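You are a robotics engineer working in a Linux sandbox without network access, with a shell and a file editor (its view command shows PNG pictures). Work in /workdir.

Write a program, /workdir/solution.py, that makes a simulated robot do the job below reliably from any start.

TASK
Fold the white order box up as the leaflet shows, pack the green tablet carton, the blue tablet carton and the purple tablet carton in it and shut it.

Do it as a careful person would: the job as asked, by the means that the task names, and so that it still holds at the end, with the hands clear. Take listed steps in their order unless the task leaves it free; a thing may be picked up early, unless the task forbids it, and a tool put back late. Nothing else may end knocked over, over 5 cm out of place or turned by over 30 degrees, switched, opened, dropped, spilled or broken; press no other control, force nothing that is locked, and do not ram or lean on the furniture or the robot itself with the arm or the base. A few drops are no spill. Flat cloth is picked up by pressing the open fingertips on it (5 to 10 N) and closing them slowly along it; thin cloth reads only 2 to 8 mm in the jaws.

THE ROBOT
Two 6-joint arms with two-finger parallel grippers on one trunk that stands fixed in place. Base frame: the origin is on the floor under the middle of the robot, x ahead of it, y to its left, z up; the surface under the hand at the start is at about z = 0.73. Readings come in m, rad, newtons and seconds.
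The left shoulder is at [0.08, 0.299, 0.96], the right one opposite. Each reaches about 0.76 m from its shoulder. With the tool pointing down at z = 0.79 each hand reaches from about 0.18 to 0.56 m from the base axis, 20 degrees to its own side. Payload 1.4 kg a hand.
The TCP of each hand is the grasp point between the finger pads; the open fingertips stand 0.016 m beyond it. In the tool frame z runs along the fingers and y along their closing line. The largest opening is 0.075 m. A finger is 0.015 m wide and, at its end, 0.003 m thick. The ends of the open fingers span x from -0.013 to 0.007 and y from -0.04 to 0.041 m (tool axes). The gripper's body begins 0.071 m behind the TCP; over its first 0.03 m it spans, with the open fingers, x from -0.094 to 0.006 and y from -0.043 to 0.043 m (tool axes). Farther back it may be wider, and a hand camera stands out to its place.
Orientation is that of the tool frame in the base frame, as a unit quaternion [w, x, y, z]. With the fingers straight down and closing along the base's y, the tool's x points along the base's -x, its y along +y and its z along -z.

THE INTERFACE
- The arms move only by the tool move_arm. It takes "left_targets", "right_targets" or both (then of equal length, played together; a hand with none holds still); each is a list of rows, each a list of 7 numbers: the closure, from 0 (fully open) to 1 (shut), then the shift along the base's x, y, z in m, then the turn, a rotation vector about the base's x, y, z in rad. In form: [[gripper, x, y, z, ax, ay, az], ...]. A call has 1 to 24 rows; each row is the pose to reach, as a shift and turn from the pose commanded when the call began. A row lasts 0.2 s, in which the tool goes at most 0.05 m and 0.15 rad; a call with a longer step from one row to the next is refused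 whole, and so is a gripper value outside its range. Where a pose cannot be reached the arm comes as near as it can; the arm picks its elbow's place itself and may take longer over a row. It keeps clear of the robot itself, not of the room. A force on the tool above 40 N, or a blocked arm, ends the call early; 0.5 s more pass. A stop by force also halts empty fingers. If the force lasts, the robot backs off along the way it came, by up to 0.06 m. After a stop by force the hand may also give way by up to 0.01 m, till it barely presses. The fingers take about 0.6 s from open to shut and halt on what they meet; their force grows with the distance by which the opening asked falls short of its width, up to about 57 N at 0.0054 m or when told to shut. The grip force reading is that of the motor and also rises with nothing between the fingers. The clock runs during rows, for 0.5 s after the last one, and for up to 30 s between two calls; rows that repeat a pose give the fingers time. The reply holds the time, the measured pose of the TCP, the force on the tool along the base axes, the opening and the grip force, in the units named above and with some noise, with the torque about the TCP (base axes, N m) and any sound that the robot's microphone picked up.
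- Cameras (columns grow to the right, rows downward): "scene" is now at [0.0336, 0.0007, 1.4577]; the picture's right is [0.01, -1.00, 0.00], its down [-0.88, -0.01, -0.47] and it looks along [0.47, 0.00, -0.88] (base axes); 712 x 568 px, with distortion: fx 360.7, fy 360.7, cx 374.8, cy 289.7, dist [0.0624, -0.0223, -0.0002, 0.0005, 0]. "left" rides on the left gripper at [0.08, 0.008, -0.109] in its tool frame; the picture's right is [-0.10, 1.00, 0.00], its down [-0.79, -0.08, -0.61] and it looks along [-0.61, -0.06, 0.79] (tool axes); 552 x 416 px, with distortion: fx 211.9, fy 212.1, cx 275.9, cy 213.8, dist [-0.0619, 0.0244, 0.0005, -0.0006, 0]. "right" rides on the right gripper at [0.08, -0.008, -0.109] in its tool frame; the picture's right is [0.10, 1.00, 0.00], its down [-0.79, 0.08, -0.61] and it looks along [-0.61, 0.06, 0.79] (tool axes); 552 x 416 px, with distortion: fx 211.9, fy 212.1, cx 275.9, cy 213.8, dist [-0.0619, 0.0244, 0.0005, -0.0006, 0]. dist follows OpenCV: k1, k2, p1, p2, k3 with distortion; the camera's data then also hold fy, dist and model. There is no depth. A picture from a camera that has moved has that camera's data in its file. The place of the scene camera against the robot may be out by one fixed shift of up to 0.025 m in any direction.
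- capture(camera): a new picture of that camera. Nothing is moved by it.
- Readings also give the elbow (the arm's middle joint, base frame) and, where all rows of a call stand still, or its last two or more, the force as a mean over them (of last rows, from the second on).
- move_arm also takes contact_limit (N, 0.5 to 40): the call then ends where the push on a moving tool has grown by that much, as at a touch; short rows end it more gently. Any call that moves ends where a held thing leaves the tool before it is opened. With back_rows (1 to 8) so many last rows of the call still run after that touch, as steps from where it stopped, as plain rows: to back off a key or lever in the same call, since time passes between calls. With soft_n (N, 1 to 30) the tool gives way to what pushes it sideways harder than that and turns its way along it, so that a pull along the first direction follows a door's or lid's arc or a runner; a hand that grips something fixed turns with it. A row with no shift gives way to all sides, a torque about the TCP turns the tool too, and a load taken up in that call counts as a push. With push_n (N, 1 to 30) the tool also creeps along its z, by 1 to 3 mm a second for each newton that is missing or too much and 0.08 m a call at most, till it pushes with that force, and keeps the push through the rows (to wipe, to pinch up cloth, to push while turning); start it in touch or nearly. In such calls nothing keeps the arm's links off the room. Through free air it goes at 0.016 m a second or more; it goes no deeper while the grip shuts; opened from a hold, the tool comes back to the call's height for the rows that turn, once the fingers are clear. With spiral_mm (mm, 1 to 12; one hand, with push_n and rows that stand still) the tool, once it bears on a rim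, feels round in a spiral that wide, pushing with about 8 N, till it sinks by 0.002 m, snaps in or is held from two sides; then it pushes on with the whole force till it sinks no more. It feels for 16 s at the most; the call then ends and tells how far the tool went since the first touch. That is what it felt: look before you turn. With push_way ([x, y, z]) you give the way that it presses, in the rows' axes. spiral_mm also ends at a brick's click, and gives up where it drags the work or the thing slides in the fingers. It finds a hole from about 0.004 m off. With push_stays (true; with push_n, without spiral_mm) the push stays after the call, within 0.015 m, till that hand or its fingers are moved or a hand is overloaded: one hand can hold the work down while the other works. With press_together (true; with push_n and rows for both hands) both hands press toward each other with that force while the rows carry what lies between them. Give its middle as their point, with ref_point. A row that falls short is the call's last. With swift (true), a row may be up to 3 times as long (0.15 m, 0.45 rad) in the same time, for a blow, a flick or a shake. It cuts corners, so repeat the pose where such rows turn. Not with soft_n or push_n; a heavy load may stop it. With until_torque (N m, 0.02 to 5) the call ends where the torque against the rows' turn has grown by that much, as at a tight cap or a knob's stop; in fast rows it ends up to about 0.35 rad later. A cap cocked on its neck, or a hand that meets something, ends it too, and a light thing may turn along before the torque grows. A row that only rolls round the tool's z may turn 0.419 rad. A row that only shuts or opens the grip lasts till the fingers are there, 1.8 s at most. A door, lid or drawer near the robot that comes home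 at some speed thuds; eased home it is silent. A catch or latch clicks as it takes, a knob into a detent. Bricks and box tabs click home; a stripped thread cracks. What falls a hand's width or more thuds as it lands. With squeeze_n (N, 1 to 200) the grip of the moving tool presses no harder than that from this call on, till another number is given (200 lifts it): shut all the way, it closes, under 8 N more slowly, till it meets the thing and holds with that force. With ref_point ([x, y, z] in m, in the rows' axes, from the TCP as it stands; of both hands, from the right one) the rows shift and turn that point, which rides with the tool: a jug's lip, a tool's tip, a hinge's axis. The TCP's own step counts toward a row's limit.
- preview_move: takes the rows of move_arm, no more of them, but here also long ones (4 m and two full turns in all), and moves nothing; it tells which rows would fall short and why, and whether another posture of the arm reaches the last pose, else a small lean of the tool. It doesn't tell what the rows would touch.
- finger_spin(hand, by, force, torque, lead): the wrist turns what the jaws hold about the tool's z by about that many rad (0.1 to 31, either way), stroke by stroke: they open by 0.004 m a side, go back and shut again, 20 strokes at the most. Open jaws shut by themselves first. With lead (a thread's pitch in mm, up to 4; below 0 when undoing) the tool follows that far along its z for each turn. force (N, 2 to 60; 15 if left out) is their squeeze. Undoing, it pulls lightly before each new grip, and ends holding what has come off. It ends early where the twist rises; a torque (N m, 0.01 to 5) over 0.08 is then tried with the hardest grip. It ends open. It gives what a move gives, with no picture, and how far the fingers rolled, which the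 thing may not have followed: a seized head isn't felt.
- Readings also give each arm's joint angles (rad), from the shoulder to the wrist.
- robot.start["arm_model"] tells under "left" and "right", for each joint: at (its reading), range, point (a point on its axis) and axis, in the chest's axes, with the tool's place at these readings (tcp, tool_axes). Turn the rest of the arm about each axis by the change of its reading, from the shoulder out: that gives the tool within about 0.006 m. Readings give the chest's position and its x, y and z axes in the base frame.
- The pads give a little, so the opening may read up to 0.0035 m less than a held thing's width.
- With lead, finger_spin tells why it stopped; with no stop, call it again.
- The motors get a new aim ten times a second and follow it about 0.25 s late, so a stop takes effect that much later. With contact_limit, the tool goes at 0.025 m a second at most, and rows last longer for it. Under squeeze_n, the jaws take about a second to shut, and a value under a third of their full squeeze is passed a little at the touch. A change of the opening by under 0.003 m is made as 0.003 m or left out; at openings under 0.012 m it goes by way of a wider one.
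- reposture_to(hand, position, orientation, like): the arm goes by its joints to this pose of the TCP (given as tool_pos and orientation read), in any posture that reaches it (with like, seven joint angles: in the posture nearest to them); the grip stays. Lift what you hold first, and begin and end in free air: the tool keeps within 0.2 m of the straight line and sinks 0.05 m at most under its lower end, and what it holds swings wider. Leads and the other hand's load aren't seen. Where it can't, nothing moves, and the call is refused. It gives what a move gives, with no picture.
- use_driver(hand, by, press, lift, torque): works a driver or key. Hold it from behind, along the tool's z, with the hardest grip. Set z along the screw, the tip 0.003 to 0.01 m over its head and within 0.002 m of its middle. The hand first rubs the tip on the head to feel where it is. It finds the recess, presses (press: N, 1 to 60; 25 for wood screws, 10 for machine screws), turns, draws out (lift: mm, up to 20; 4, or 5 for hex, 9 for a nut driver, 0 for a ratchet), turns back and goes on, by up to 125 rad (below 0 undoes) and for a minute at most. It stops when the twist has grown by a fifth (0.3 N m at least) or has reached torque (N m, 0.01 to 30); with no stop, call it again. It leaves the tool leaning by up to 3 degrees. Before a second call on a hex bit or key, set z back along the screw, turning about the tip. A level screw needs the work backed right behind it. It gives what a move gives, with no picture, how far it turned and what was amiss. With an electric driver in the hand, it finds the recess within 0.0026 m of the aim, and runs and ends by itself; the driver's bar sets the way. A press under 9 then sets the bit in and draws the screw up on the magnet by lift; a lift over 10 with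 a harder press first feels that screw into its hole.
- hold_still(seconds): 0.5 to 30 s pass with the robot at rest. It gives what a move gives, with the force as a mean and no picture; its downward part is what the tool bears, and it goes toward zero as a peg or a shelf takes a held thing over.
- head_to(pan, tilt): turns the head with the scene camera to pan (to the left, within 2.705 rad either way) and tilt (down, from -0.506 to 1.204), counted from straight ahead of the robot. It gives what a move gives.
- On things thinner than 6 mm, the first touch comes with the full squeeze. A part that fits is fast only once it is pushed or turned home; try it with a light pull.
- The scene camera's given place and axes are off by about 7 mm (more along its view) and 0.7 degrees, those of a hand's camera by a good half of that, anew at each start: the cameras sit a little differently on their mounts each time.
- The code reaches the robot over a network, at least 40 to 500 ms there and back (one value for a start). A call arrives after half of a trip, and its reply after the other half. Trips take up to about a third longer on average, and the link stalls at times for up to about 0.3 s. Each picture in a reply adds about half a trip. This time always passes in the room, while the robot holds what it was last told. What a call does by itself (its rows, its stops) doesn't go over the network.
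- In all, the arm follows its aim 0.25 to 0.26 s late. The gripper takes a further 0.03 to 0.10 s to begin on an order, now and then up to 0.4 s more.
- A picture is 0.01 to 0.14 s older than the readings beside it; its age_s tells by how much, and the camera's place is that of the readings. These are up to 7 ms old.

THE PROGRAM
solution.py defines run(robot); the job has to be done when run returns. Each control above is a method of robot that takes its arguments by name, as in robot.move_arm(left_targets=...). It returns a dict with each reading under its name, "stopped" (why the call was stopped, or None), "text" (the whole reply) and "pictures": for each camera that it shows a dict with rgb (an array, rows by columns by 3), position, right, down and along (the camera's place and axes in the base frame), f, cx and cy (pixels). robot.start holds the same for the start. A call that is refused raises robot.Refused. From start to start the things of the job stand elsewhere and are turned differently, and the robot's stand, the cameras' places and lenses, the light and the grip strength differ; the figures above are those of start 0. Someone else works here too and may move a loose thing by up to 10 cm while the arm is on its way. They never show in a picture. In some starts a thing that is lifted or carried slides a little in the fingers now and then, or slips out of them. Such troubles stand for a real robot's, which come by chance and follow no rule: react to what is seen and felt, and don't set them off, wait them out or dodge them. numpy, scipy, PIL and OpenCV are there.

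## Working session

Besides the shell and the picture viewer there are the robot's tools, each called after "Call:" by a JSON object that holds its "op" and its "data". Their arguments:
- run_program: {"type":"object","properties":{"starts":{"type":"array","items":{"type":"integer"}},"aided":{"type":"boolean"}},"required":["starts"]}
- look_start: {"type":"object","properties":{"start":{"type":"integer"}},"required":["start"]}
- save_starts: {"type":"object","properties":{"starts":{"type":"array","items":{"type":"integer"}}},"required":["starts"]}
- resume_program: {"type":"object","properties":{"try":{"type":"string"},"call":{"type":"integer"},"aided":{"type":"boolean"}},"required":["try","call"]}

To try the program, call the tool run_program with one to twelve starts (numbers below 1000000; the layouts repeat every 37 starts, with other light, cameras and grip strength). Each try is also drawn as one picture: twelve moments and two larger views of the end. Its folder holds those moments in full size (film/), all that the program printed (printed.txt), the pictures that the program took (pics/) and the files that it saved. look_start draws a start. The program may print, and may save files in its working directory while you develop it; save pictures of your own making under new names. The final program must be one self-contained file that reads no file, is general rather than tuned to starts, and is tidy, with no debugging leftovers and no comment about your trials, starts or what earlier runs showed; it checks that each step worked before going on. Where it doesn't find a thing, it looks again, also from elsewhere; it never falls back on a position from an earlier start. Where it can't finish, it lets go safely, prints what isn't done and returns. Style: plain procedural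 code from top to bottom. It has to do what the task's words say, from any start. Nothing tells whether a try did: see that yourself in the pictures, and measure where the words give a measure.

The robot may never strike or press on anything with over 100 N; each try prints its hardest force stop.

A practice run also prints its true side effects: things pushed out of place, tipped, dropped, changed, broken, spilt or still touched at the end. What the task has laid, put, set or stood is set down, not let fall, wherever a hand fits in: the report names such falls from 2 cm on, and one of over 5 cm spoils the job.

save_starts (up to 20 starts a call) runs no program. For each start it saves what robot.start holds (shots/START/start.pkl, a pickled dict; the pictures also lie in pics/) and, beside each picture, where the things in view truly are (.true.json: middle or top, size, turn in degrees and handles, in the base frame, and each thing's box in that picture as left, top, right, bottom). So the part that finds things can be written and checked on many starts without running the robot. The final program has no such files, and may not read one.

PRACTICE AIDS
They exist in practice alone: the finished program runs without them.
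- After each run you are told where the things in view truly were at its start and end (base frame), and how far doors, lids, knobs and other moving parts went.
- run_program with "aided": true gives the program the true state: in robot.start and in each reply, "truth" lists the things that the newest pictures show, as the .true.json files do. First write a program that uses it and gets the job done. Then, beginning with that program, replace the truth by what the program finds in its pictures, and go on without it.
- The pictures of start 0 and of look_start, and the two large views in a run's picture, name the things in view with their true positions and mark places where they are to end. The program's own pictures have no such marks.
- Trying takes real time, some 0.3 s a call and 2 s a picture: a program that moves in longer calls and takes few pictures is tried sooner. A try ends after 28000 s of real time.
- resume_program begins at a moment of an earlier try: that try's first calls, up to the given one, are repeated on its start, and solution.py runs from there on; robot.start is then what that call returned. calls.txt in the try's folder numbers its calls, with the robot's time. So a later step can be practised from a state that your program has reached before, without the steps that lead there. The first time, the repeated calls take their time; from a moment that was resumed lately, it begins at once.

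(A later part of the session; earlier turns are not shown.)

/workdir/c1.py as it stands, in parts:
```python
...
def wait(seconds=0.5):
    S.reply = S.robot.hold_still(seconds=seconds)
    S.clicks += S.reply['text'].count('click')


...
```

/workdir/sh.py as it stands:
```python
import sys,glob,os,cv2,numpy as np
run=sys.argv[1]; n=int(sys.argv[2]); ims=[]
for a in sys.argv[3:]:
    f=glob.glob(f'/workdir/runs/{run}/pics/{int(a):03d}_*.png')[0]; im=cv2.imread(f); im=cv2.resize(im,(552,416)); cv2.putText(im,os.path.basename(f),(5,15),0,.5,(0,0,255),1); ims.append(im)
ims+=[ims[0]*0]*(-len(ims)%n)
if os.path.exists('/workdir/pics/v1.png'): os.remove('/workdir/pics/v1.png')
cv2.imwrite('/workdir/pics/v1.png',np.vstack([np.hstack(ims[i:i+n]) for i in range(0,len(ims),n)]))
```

View /workdir/pics/v1.png

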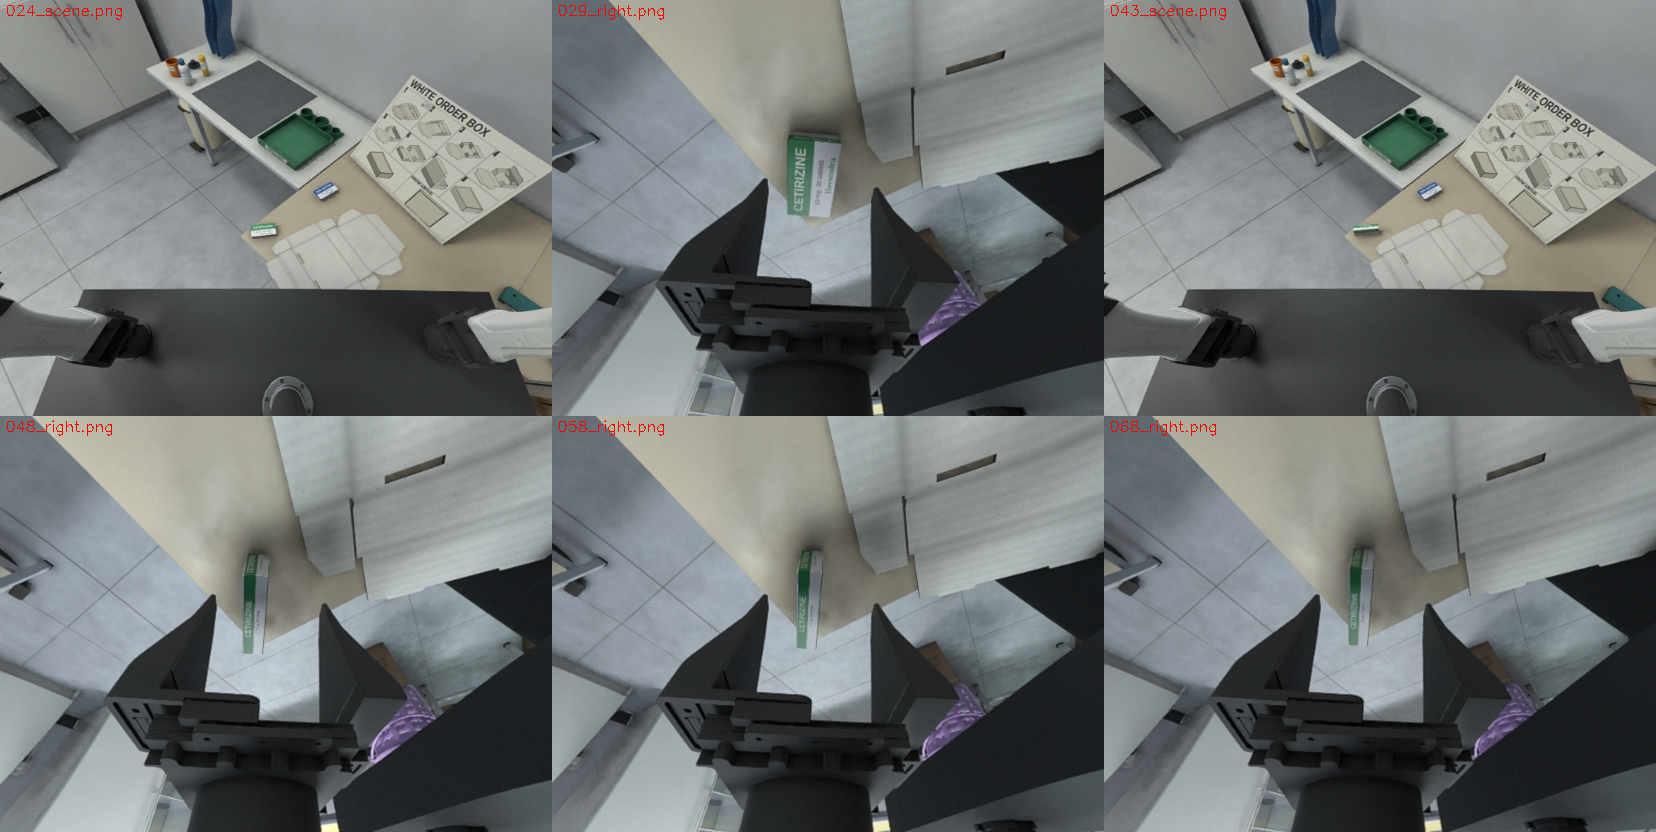

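```bash
cd /workdir && cat c4.py
```

```text
# ---------------------------------------------------------------- getting about

ORIGIN = np.zeros(3)
REST = {hand: np.array([1.25 * s, -0.1, 1.85, 1.3, 0, 0]) for hand, s in zip(HANDS, (1, -1))}
ENOUGH, AMPLE = 0.1, 0.24         # comfort, counted like a joint's distance from its limit in rad


def tool_axes(z, x):
    x = x - z * dot(x, z)[..., None]
    x = x / np.linalg.norm(x, axis=-1, keepdims=True)
    return np.stack([x, np.cross(z, x), z], -1)


def from_plate(centres, radii):
    """How far spheres keep from the plate that the arms stand on."""
    return (np.stack([centres[..., 0] - 0.17, centres[..., 2] - 0.89, abs(centres[..., 1]) - 0.44]) - radii).max(0)


def comfort(hand, p, R, load):
    """The least room that the joints and the arm have along each of many paths (rows of poses)."""
    q = joints_for(hand, p, R)
    least = joint_margin(q).min(-1)
    rows = least > 0.05
    least[~rows] -= 1
    p, R, q, load = p[rows], R[rows], q[rows], np.broadcast_to(load, q.shape)[rows]
    centres, radii = spheres(hand, p, R, 60)
    plate = from_plate(centres, radii)
    room = np.minimum(plate - 0.1 * (plate < 0.005), look_up(S.room, centres) - radii) - 0.012
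    room = np.minimum(room, 2 * (carton_distance(centres) - radii)).min(-1)
    room = np.minimum(room, (centres[..., 2] - radii - TABLE - 0.01)[..., 6:].min(-1))
    footing = look_up(S.footing, centres[..., :2, :]).min(-1) + (load[..., 2] > -5)
    # Under a hard press, a light push to the side comes out right only across the arm's plane.
    across = abs(load[..., 1] * np.cos(q[..., 0]) - load[..., 0] * np.sin(q[..., 0]))
    feel = np.where((load[..., 2] < -16) & load[..., :2].any(-1), 0.01 + 0.04 * across, 1)
    spare = np.min([5 * room, 5 * footing, feel, joint_margin(q + give(hand, q, load))], 0)
    least[rows] = np.minimum(least[rows], ENOUGH + spare.min(-1))
    return least


def ease(paths, places):
    """The comfort of the hands' paths, laid out round the origin, when moved to each of the places (x, y, turn)."""
    places = np.reshape(places, (-1, 3))
    T = about(UP, places[:, 2])[:, None]
    least = np.full(len(places), 1.0)
    for hand, path in paths.items():
        rows = least > 0.05
        p, R, load = (np.array([getattr(w, part) for w in path]) for part in ('p', 'R', 'load'))
        p = (T[rows] @ p[..., None])[..., 0] + places[rows, None] * [1, 1, 0]
        load = (T[rows, None] @ load.reshape(-1, 2, 3, 1)).reshape(*p.shape[:2], 6)
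        least[rows] = np.minimum(least[rows], comfort(hand, p, T[rows] @ R, load))
    return least


def box_points(box):
    """Points all over the box's panels."""
    corners = panel_corners(box)
    return np.vstack([c.mean(0) + (np.vstack([c, (c + np.roll(c, 1, 0)) / 2]) - c.mean(0)) * share
                      for c in corners for share in (1, 0.5)])


def joint_route(hand, *stops):
    """The TCP's poses on the way through the stops, which are joint angles."""
    q = np.vstack([np.linspace(a, b, 2 + int(abs(b - a).max() / 0.13))[1:] for a, b in zip(stops, stops[1:])])
    return pose_for(hand, np.vstack([stops[0], q]))[:2]


def travel(hand, goal):
    """Bring a free hand to the goal by the lowest route that keeps clear of everything."""
    def lifted(w, height):
        w = raised(w, max(0, height - (w.p + w.R @ TIP)[2]))
        nearer = w.p + np.outer(np.arange(0, 0.3, 0.02), (SHOULDER[hand] - w.p) * [1, 1, 0])
        q = joints_for(hand, nearer, w.R[None])
        return np.clip(q[np.argmax(np.minimum(joint_margin(q), 0.1))], JOINT_LOW + 0.06, JOINT_HIGH - 0.06)

    def room_on(route):
        centres, radii = spheres(hand, *route)
        box = box_points(S.mean[BOX])
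        return min((look_up(S.room, centres) - radii).min(), from_plate(centres, radii).min() + 0.02,
                   gap((centres, radii), spheres(other(hand), *pose(other(hand)))).min(),
                   gap((centres, radii), (box, np.zeros(len(box)))).min(), 0.025)

    if step_count(S.aim[hand], goal, 0.04, 0.3) > 1:
        ends = [(lifted(S.aim[hand], height), lifted(goal, height)) for height in (0.82, 0.86, 0.9, 0.94)]
        routes = [joint_route(hand, a, b) for a, b in ends]
        routes += [joint_route(hand, a, np.r_[a[0], REST[hand][1:]], np.r_[b[0], REST[hand][1:]], b) for a, b in ends[::2]]
        rooms = np.array([room_on(route) for route in routes])
        path = [changed(raised(goal, 0), p=p, R=R) for p, R in zip(*routes[np.argmax(rooms > rooms.max() - 0.004)])]
        if rooms.max() < 0.01: note('tight travel', hand, rooms.round(3))  #dev
        go(hand, changed(path[0], jaws=S.aim[hand].jaws), *path[1:], goal, step=0.04, swing=0.14, free=True, squeeze_n=200)
    else:
        go(hand, goal, free=True, squeeze_n=200)
    if np.linalg.norm(pose(hand)[0] - goal.p) > 0.04:
        raise Halted


def at_rest(hand):
    return abs(read_joints(hand) - REST[hand]).max() < 0.25


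def rest(*hands):
    for hand in hands:
        if not at_rest(hand):
            travel(hand, waypoint(*pose_for(hand, REST[hand])[:2], OPEN, at=ORIGIN))


def let_go(hand):
    """After a halt: set a held carton down, open the jaws and draw the hand back along its fingers."""
    for attempt in range(4):
        try:
            forget_aim(hand)
            if S.aim[hand].jaws == 0 and opening(hand) > 30 and attempt == 0:
                go(hand, raised(S.aim[hand], TABLE + TIP[2] + 0.01 - S.aim[hand].p[2]), step=0.008)
                forget_aim(hand)
            here = changed(S.aim[hand], jaws=min(opening(hand) + 25, OPEN) if opening(hand) > 1.5 else 0)
            go(hand, here, here, changed(here, p=here.p + 0.015 * UP - 0.035 * here.R[:, 2]), squeeze_n=200)
            return
        except Halted:
            pass


def let_go_of_all():
    for hand in sorted(HANDS, key=lambda hand: abs(S.aim[hand].load[2])):
        if not at_rest(hand):
            let_go(hand)
    loosen(0.01, 3)


def side_views():
    """Pictures of the table from the scene camera and then from the hands, one after the other."""
    rest(*HANDS)
    yield picture('scene')
    for hand in HANDS:
        for share in (1, 0.3, -0.4):
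            travel(hand, waypoint(*pose_for(hand, REST[hand] * [share, 1, 1, 1, 1, 1])[:2], OPEN, at=ORIGIN))
            yield picture(hand)
        rest(hand)


def find_box():
    """Look for the box all over the table."""
    for view in side_views():
        expect(slice(0, 3), S.mean[:3], [0.3, 0.3, 180])
        view = look(view, reach=0.32, turns=range(-180, 180, 4))
        if view:
            return view
    raise Stuck("the box can't be seen")


def see_box(hand, unsure=None):
    """Look at the box with a hand's camera; a poor view will do once the box has been found in place from elsewhere."""
    before = S.mean[:3].copy()
    if not look(picture(hand), unsure, least=0.33 if S.confirmed else 0.5):
        find_box()
        S.confirmed = apart(before, S.mean) < 0.015
        raise Moved
    S.confirmed = False


def approach(hand, goal, unsure=None):
    """Bring a hand near the box and make sure that the box is still there."""
    before = S.mean[:3].copy()
    travel(hand, goal)
    see_box(hand, unsure)
    if apart(before, S.mean) > 0.03:
        raise Moved


def crease_frame(box, crease, way, facing):
    """A vertical plane across a crease: its origin, the way outward, and the way to the hand's camera."""
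    out = about(UP, box[2]) @ np.array([*way, 0])
    return SimpleNamespace(origin=on_box(box, *crease, 0), out=out, along=facing * np.cross(UP, out))


def straddle(frame, r, z, tilt, jaws, finger=0, force=(0, 0), bears=None, squeeze=0):
    """The jaws across a crease, with one fingertip (1 outer, -1 inner) r mm outward and z mm over the table.

    A positive tilt leans the hand inward. The force (outward, up) acts on that fingertip, or at `bears`
    between the two; the jaws are told to shut by `squeeze` mm more than they can.
    """
    R = tool_axes(sind(tilt) * frame.out - cosd(tilt) * UP, frame.along)
    half = R[:, 1] * np.sign(R[:, 1] @ frame.out) * jaws / 2000
    middle = frame.origin + (r * frame.out + z * UP) / 1000 - finger * half
    lever = (finger if bears is None else bears) * half
    return waypoint(middle + lever, R, jaws - squeeze, force[0] * frame.out + force[1] * UP, TIP + lever @ R)


def fingertip(hand, frame, finger):
    """Where one fingertip is in a crease's plane (mm outward, mm up)."""
    p, R = pose(hand)
    tip = p + R @ TIP + finger * R[:, 1] * np.sign(R[:, 1] @ frame.out) * opening(hand) / 2000 - frame.origin
    return np.array([tip @ frame.out, tip[2]]) * 1000


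def grip(hand, w, force):
    """Shut the jaws at the waypoint and tell how far apart they stay."""
    go(hand, changed(w, jaws=0), squeeze_n=force)
    wait(1)
    note('grip', round(opening(hand), 1))  #dev
    return opening(hand)


# ---------------------------------------------------------------- dragging a thing with a fingertip

def leaning_axes(hand, points):
    """The hand's axes for pressing on the points; it leans the more the farther they are."""
    back = (SHOULDER[hand] - points) * [1, 1, 0]
    far = np.linalg.norm(back, axis=-1, keepdims=True)
    lean = np.interp(far, (0.38, 0.53, 0.66), (0, 30, 50))
    return tool_axes(-sind(lean) * back / far - cosd(lean) * UP, np.cross(UP, back) * np.sign(SHOULDER[hand][1]))


def drag_ease(hand, points, R=None):
    """How well the hand presses on each of the points, or on one point with each of the axes R."""
    R = (leaning_axes(hand, points) if R is None else R)[:, None].repeat(2, 1)
    return comfort(hand, points[..., None, :] + [[0, 0, 0], [0, 0, 0.06]] - R @ TIP, R, np.array([0, 0, -6.0, 0, 0, 0]))


def over_point(hand, point):
    return waypoint(point + 0.07 * UP, leaning_axes(hand, point), OPEN)


def drag(hand, points, axes):
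    """Press the shut fingers on the first point and draw what lies under them through the others."""
    first, last = waypoint(points[0], axes[0], 0), waypoint(points[-1], axes[-1], 0)
    come_down(hand, *[raised(first, 0.07)] * 2, raised(first, 0.008))
    settle(hand, 0.004)
    # Where the arm is stiff it has to press harder, or the pull would swing the fingertips up.
    yields = pose_for(hand, joints_for(hand, points - axes @ TIP, axes))[2][:, 2] ** 2 @ (1 / JOINT_STIFFNESS[:, None])
    presses = -np.clip(0.011 / yields, 6, 13) * UP
    ahead = np.gradient(points, axis=0)
    pulls = 3.5 * ahead / (np.linalg.norm(ahead, axis=1, keepdims=True) + 1e-9)
    note('press', presses[[0, -1], 2].round(1))  #dev
    go(hand, first, waypoint(points[0], first.R, 0, presses[0]),
       *[waypoint(point, R, 0, force) for point, R, force in zip(points, axes, presses + pulls)],
       *[waypoint(points[-1], last.R, 0, share * (presses[-1] + pulls[-1])) for share in (0.8, 0.6, 0.45, 0.3, 0.15)], step=0.01)
    go(hand, last, raised(last, 0.07))


# ---------------------------------------------------------------- bringing the box to where a job can be done

WALLS = {'right side': ((86.5, 0), (1, 0)), 'left side': ((-86.5, 0), (-1, 0)), 'front wall': ((0, -53), (0, -1))}
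BALANCE = (0, 44, 3)       # the point by which the flat blank is dragged


def wall_grip(box, name, facing, z, jaws, r=0):
    return straddle(crease_frame(box, *WALLS[name], facing), r, z, 0, jaws)


def grip_outline(hand, name, facing):
    return {hand: [wall_grip(ORIGIN, name, facing, z, 45) for z in (17, 60)]}


def from_here(places):
    """A planned row of places, made to begin where the box truly is."""
    return places + np.linspace(1, 0, len(places))[:, None] * (S.mean[:3] - places[0])


def slide_box(hand, name, facing, places=None):
    """Take the box by a standing wall, which sets that wall upright, and slide it through the places."""
    lean, z = 20 * cosd(angle(name)), 29 if S.packed else 17
    approach(hand, wall_grip(S.mean[BOX], name, facing, 60, OPEN, lean))
    box = S.mean[:3].copy()
    places = [box] if places is None else from_here(places)
    come_down(hand, wall_grip(box, name, facing, 60, 45, lean), wall_grip(box, name, facing, z, 45, lean))
    held = 1 < grip(hand, wall_grip(box, name, facing, z, 0), 40) < 14
    if held:
        box = places[-1]
        go(hand, *[wall_grip(place, name, facing, z + 1, 0) for place in places], wall_grip(box, name, facing, z, 0), step=0.015)
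    go(hand, *[wall_grip(box, name, facing, z, 45, lean)] * 3, wall_grip(box, name, facing, 60, 45, lean),
       wall_grip(box, name, facing, 60, OPEN, lean), squeeze_n=200)
    expect(slice(0, 3), box, [0.006, 0.006, 3])
    if held and 'front' not in S.done:
        expect(FOLD[name], 82, 2)
        S.done.add('upright ' + name)
    see_box(hand)


def drag_box(hand, places):
    approach(hand, over_point(hand, on_box(places[0], *BALANCE)))
    points = np.array([on_box(place, *BALANCE) for place in from_here(places)])
    drag(hand, points, leaning_axes(hand, points))
    go(hand, changed(S.aim[hand], jaws=OPEN))
    expect(slice(0, 3), places[-1], [0.015, 0.015, 8])
    see_box(hand)


def spread_out(points, places):
    """Points given for the box at the origin, with the box at each of the places."""
    return points @ about(UP, -places[:, 2]) + places[:, None] * [1, 1, 0]


def from_edge(places):
    """How much farther from the table's edge the box would lie at each place than it has to."""
    spine = spread_out(np.array([on_box(ORIGIN, 0, y, 0) for y in (0, 70, 150)]), places)
    return (look_up(S.footing, spine) - [0.035, 0.035, -0.035]).min(1)


def lying_ease(places):
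    """How well the box would lie at each place: on the table and clear of other things."""
    points = box_points(np.r_[ORIGIN, S.mean[3:17]])
    points = spread_out(points[np.unique((points[:, :2] / 0.02).round(), axis=0, return_index=True)[1]], places)
    room = np.minimum(np.minimum(look_up(S.room, points), carton_distance(points)) - 0.01, points[..., 0] - 0.12).min(1)
    return ENOUGH + 5 * np.minimum(room, from_edge(places))


def way(job, action, arguments, paths, turn=None):
    """One way of doing a job: what to call, the hands' paths round the box, and about how the box has to be turned."""
    return SimpleNamespace(job=job, action=action, arguments=arguments, paths=paths, turn=turn, tries=0)


def way_ease(way, places):
    value = np.zeros(len(places))
    rows = abs(wrap(places[:, 2] - way.turn)) < 35 if way.turn is not None else value == 0
    value[rows] = ease(way.paths, places[rows])
    return value


def lack(value):
    return np.where(value > ENOUGH, np.maximum(AMPLE - value, 0) / (AMPLE - ENOUGH), np.inf)


def first_leg(ways):
    """The first leg of the cheapest trip to a place where one of the ways is open.

    Gives how to hold the box and the places to lead it through, or None if it had best stay.
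    """
    axes = [at + 0.02 * np.arange(min(int((low - at) / 0.02), 0) - 1, max(int((high - at) / 0.02), 0) + 2)
            for at, low, high in zip(S.mean, (0.24, -0.3), (0.6, 0.3))]
    grid = np.stack(np.meshgrid(*axes, S.mean[2] + np.arange(0, 360, 15), indexing='ij'), -1)
    places, number = grid.reshape(-1, 3), np.arange(grid.size // 3).reshape(grid.shape[:3])
    start = abs(places - S.mean[:3]).sum(1).argmin()
    lying = lying_ease(places)
    lying += np.maximum(ENOUGH + 0.05 - lying[start], 0) * (np.linalg.norm((places - S.mean[:3])[:, :2], axis=1) < 0.09)
    allowed = np.intersect1d(np.flatnonzero(lying > ENOUGH), number[1:-1, 1:-1])

    holds = [(hand, name, facing) for hand in HANDS for name in WALLS
             if angle(name) > 50 and (name in S.done or 'front' in S.done)
             for facing in (1, -1) if name == 'front wall' or angle('back wall') < 40]
    holds += [(hand, None, None) for hand in HANDS if not S.packed]
    edges = []
    for layer, (hand, name, facing) in enumerate(holds, 1):
        cost = np.full(len(places), np.inf)
        value = (ease(grip_outline(hand, name, facing), places[allowed]) if name else
                 drag_ease(hand, spread_out(on_box(ORIGIN, *BALANCE)[None], places[allowed])[:, 0]))
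        cost[allowed] = (0.4 if name else 1) * (1 + 2 * lack(value + 0.02) + 2 * lack(lying[allowed]))
        held, offset = np.flatnonzero(cost < np.inf), layer * len(places)
        edges += [(held, held + offset, cost[held] + (14 if name else 30)), (held + offset, held, cost[held])]
        for step in np.argwhere(np.ones((3, 3, 3))) - 1:
            if step.any() and (name or not step[2]):
                beside = np.roll(number, step, (0, 1, 2)).ravel()[held]
                edges.append((held + offset, beside + offset, cost[beside] * np.linalg.norm(step)))
    source, target, cost = map(np.concatenate, zip(*edges))
    size = (len(holds) + 1) * len(places)
    graph = sparse.csr_matrix((cost[cost < np.inf], (source[cost < np.inf], target[cost < np.inf])), (size, size))
    cost, previous = dijkstra(graph, indices=start, return_predecessors=True)

    ends = np.flatnonzero(cost[:len(places)] < np.inf)
    lacks = {}
    for way in ways:
        lacks[way.job] = np.minimum(lacks.get(way.job, np.inf), lack(way_ease(way, places[ends])) + 0.3 * way.tries)
    lacks = np.array(list(lacks.values()))
    total = cost[ends] + 40 * lacks.min(0) + 8 * lack(lying[ends])
    total += np.minimum(40 * lacks, 22).sum(0) - np.minimum(40 * lacks.min(0), 22)
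    total += 3000 * np.maximum(-from_edge(places[ends]), 0)
    if total.min() == np.inf:
        raise Stuck('there is no room for the ' + ways[0].job)
    route = [ends[total.argmin()]]
    while route[0] != start:
        route.insert(0, previous[route[0]])
    note('plan', ways[0].job, round(total.min()), places[route[-1]].round(2), 'legs', sum(n < len(places) for n in route) - 1)  #dev
    if len(route) > 1:
        leg = places[np.array(route[1:[node < len(places) for node in route].index(True, 1)]) % len(places)]
        leg[:, 2] = np.unwrap(leg[:, 2], period=360)
        for _ in range(2):
            leg[1:-1] = (leg[:-2] + 2 * leg[1:-1] + leg[2:]) / 4
        return holds[route[1] // len(places) - 1], leg


def bring(ways):
    """Give the best of the ways if the box lies well for it; else move the box one leg on and raise Moved."""
    place = S.mean[None, :3]
    values = np.array([way_ease(way, place)[0] for way in ways])
    lacks = lack(values) + [0.3 * way.tries for way in ways]
    leg = first_leg(ways) if lacks.min() > 0.35 or from_edge(place) < 0 else None
    if not leg:
        best = ways[np.argmin(lacks - 0.1 * values)]
        note('way', best.arguments, way_ease(best, place).round(2))  #dev
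        return best
    (hand, name, facing), places = leg
    note('leg', hand, name and name + '.', facing, places[-1].round(2))  #dev
    rest(other(hand))
    if name:
        slide_box(hand, name, facing, places)
    else:
        drag_box(hand, places)
    raise Moved


def keep_trying(step, tries, complaint):
    """Repeat a step until it tells that its job is done."""
    for _ in range(tries):
        try:
            if step():
                return
        except Moved:
            pass
        except Halted:
            let_go_of_all()
    raise Stuck(complaint)


def work_through(ways, what):
    """Do each of the jobs that the ways stand for, until it is seen to be done."""
    def step():
        if not jobs <= S.done:
            way = bring([way for way in ways if way.job not in S.done])
            way.tries += 1
            rest(*[hand for hand in HANDS if hand not in way.paths])
            if way.action(*way.arguments):
                S.done.add(way.job)
        return jobs <= S.done

    jobs = {way.job for way in ways}
    keep_trying(step, 10 + 6 * len(jobs), f"the {what} didn't stay folded")
```

```bash
cd /workdir && ls runs/098_start267/pics | grep png | tr '\n' ' ' | cut -c 900-; echo; wc -l runs/098_start267/calls.txt; ls runs/098_start267/film; cat dev.py; cat mk.py
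```

```text
53_right.png 556_right.png 564_right.png 567_right.png 580_right.png 588_right.png 591_right.png 594_right.png 598_scene.png 602_right.png 611_right.png 615_right.png 624_right.png 628_right.png 632_scene.png 636_right.png 639_right.png 643_right.png 649_scene.png 653_right.png 665_right.png 674_scene.png 676_scene.png 680_left.png 688_left.png 697_scene.png 701_right.png 711_right.png 721_right.png 729_right.png 735_right.png 743_right.png 746_right.png 751_scene.png 755_left.png 759_scene.png 763_left.png 

713 runs/098_start267/calls.txt
00_0s.png
01_50s.png
02_95s.png
03_151s.png
04_235s.png
05_374s.png
06_520s.png
07_720s.png
08_885s.png
09_1021s.png
10_1110s.png
11_1219s.png
import sys, pickle, time, traceback, zlib
np.set_printoptions(precision=4,suppress=True,linewidth=200,legacy='1.25')
OUT=open('log.txt','w'); LOG=[]; TRUTH={}; RESUME=None; UNTIL=99; SIMT=2400
#RES
AB=dict(zip(NAMES[1:],'Rs Ls Rfe Lfe Rbe Lbe fw wt iw bw lid Rw Lw fl'.split()))
def log(*a): print(*a,file=OUT,flush=True)
def tr(n): return tr('wall top')+tr('inner wall') if n=='hem' else round(TRUTH[n]['now']) if n in TRUTH else 0
def tangles(): return ' '.join(f'{a}{tr(n)}' for n,a in AB.items() if abs(tr(n))>1)
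def note(*a): log('     ',*[f'{AB.get(x,x)}={tr(x)}' if isinstance(x,str) and (x in AB or x=='hem') else x for x in a])
def front_truth(): return '%d/%d/%d S%d/%d E%d/%d'%tuple(tr(n) for n in('front wall','wall top','inner wall','right side','left side','right front ear','left front ear'))
def lid_truth():
    if not TRUTH: return ''
    S.robot.capture(camera='scene'); b=TRUTH['box']
    return ' '.join(f'{a}{tr(n)}' for n,a in AB.items() if a in('bw','lid','fl'))+' %s'%np.r_[(b['centre'][:2]-S.mean[:2])@about(UP,S.mean[2])[:2,:2]*1000,b['tilt']].round()
def carton_error(name,p):
    t=TRUTH.get(name+' tablet carton'); return np.r_[(p[:2]-t['centre'][:2])*1000,wrap(p[2]-t['yaw']),t['foot_top_z'][1]*1000-747].round() if t else p.round(3)
def snap(): return zlib.compress(pickle.dumps({k:({h:np.float16(x-x.max()) for h,x in v.items()} if k=='mount_score' else np.float16(np.minimum(v,.2)) if k=='room' else v) for k,v in vars(S).items() if k not in('robot','reply')}))
def mark(tag): LOG.append(dict(what='mark',tag=tag,t=S.reply['t'],call=S.robot.n,snap=snap(),truth=dict(TRUTH))); log('== MARK',tag,'call',S.robot.n,'t',round(S.reply['t']),S.mean[:3].round(2),tangles())
class Spy:
    def __init__(s,r): s.r=r; s.start=r.start; s.Refused=r.Refused; s.n=0; s.last=None; s.take(r.start)
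    def take(s,r):
        for t in r.get('truth') or []: TRUTH[t['name'].replace('white order box','').strip() or 'box']=t
    def __getattr__(s,name):
        def call(**k):
            if S.reply['t']>SIMT and not getattr(Spy,'late',0): Spy.late=1; raise KeyboardInterrupt('time')
            r=getattr(s.r,name)(**k); s.n+=1; s.take(r)
            LOG.append(dict(what=name,call=s.n,args=k,tr={n:tr(n) for n in AB},box=TRUTH.get('box'),**{a:b for a,b in r.items() if a not in('pictures','truth')}))
            if name=='capture': LOG[-1]['pic']={a:b for a,b in r['pictures'][k['camera']].items() if a!='rgb'}
            if name=='move_arm':
                extra=[l[:150] for l in r['text'].split('\n') if not l.startswith(('stops so far','stopped','t:','left_','right_','chest','head','left joints','right joints'))]
                msg=((r['stopped'] or '')[:90],extra)
                if (msg[0] and 'left the tool' not in msg[0] or extra) and str(msg)[:50]!=s.last: log('   !!',s.n,[f.name for f in traceback.extract_stack() if f.name not in('call','go')][-1],*msg)
                s.last=str(msg)[:50]
            return r
        return call
_cf=command_for
def command_for(hand,w):
    q=joints_for(hand,w.p+trim(hand),w.R)-joint_error(hand)
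    if joint_margin(q)<-.03 and getattr(Spy,'warned',-99)<S.robot.n-15: Spy.warned=S.robot.n; log('   RANGE',S.robot.n,hand,q.round(2))
    return _cf(hand,w)
_look=look
def look(view,*a,**k):
    pre=(S.mean.copy(),S.cov.copy()); v0={x:getattr(view,x) for x in('at','R','pivot','link','camera')}; v=_look(view,*a,**k); b=TRUTH.get('box')
    err='' if not b else '%s'%np.r_[(S.mean[:2]-b['centre'][:2])*1000,wrap(S.mean[2]-b['yaw'])].round(); un=a[0] if a and a[0] else {}
    log('  look',S.robot.n,view.camera[0],'q%.2f'%S.quality,err or S.mean[:3].round(3),' '.join(f'{s}{angle(n):.0f}'+(f'/{tr(n)}' if b else '') for n,s in AB.items() if n in un or ('hem' in un and s in('wt','iw')) or (b and abs(angle(n)-tr(n))>7)))
    LOG.append(dict(what='look',call=S.robot.n,a=a,k=k,pre=pre,post=S.mean.copy(),q=S.quality,view0=v0,view=v and {x:getattr(v,x) for x in('at','R','pivot')},truth=dict(TRUTH)))
    return v
_fc=find_carton
def find_carton(view,*a):
    r=_fc(view,*a); LOG.append(dict(what='carton',call=S.robot.n,a=a,view={x:getattr(view,x) for x in('at','R','pivot','camera')},box=S.mean[BOX].copy(),r=r,q=S.quality,truth=dict(TRUTH))); return r
def stages():
    return [lambda: keep_trying(get_bearings,3,'bearings'), lambda: for_each_carton(park), lambda: work_through(flap_ways('right side', 'left side'),'sides'),
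            lambda: work_through(ear_ways(),'ears'), lambda: work_through(flap_ways('wall top') + upright_ways(),'hem'), lambda: work_through(front_ways(),'front'),
            lambda: work_through(flap_ways('right lid wing', 'left lid wing', 'lid flap'),'wings'), lambda: for_each_carton(pack),
            lambda: keep_trying(shut_box,20,'lid')]
def run(robot):
    wake(Spy(robot)); first=0
    global RESUME,SIMT
    if RESUME:
        RESUME=RESUME[min(RESUME,key=lambda t:abs(t-robot.start['t']))]; SIMT+=robot.start['t']
        d=pickle.loads(zlib.decompress(RESUME[0])); d['mount_score']={h:np.float64(x) for h,x in d['mount_score'].items()}; d['room']=np.float32(d['room']); d={k:v for k,v in d.items() if k not in('lag','lag_cov') or d['lag']['left'].ndim==1}; vars(S).update(d); S.robot.n=RESUME[1]; TRUTH.update({**RESUME[2],**TRUTH}); first=RESUME[3]+1
    try:
        for i,f in enumerate(stages()):
            if first<=i<=UNTIL: f(); mark(i)
    except BaseException: log('Error '+' < '.join(f'{f.name}:{f.lineno}' for f in traceback.extract_tb(sys.exc_info()[2])[::-1][:6])+' '+repr(sys.exc_info()[1])[:200])
    finally: log('END',S.reply['t'],tangles()); pickle.dump(LOG,open('log.pkl','wb'))
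import os,sys,pickle,py_compile,glob
# mk.py UNTIL SIMT [try stage]... -> builds solution.py (dev); embeds the states at those marks (picked by robot time) and prints the call numbers
s=''.join(open(f).read() for f in sorted(glob.glob('c[0-9].py'))+['dev.py']+os.environ.get('X','').split()).replace('UNTIL=99; SIMT=2400',f'UNTIL={sys.argv[1]}; SIMT={sys.argv[2]}')
R={}
for t,st in zip(sys.argv[3::2],sys.argv[4::2]):
    d=glob.glob('runs/'+t)[0]; m=[r for r in pickle.load(open(d+'/log.pkl','rb')) if r['what']=='mark' and str(r['tag'])==st][-1]
    R[m['t']]=(m['snap'],m['call'],m['truth'],m['tag']); print('resume',d,'call',m['call'],'t',m['t'])
if R: s=s.replace('#RES','RESUME='+repr(R))
open('solution.py','w').write(s); py_compile.compile('solution.py',doraise=True)
```

```bash
cd /workdir && python3 sh.py 098_start267 3 697 701 711 721 729 735 743 746 755; tail -75 runs/098_start267/calls.txt | tr '\n' ';' | sed 's/ s / /g; s/move_arm/m/g; s/hold_still/h/g'
```

```text
639 1098.5 m;640 1099.4 m;641 1101.2 m;642 1102.6 m;643 1108.5 m;644 1109.6 h;645 1109.6 capture;646 1116.3 m;647 1117.5 m;648 1118.5 h;649 1118.5 capture;650 1120.5 m;651 1121.2 m;652 1122.0 m;653 1123.3 m;654 1125.1 m;655 1126.7 h;656 1127.6 m;657 1131.7 m;658 1132.7 h;659 1132.8 capture;660 1133.9 m;661 1134.9 m;662 1135.7 m;663 1136.4 m;664 1138.0 m;665 1139.1 m;666 1139.9 m;667 1140.8 m;668 1141.9 h;669 1141.9 capture;670 1143.2 m;671 1144.1 m;672 1144.9 m;673 1145.7 m;674 1147.3 m;675 1148.5 m;676 1149.5 h;677 1149.6 capture;678 1150.8 m;679 1151.7 m;680 1153.3 m;681 1154.4 m;682 1155.5 h;683 1155.5 capture;684 1156.7 m;685 1157.7 m;686 1158.5 m;687 1159.2 m;688 1160.8 m;689 1163.2 m;690 1164.2 h;691 1164.3 capture;692 1165.3 m;693 1166.4 h;694 1166.4 capture;695 1173.2 m;696 1175.2 m;697 1176.3 h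;698 1176.3 capture;699 1183.0 m;700 1185.8 m;701 1186.8 h;702 1186.9 capture;703 1193.7 m;704 1196.5 m;705 1197.5 h;706 1197.5 capture;707 1204.3 m;708 1207.0 m;709 1208.1 h;710 1208.1 capture;711 1210.8 m;712 1216.2 m;713 1218.9 m;
```

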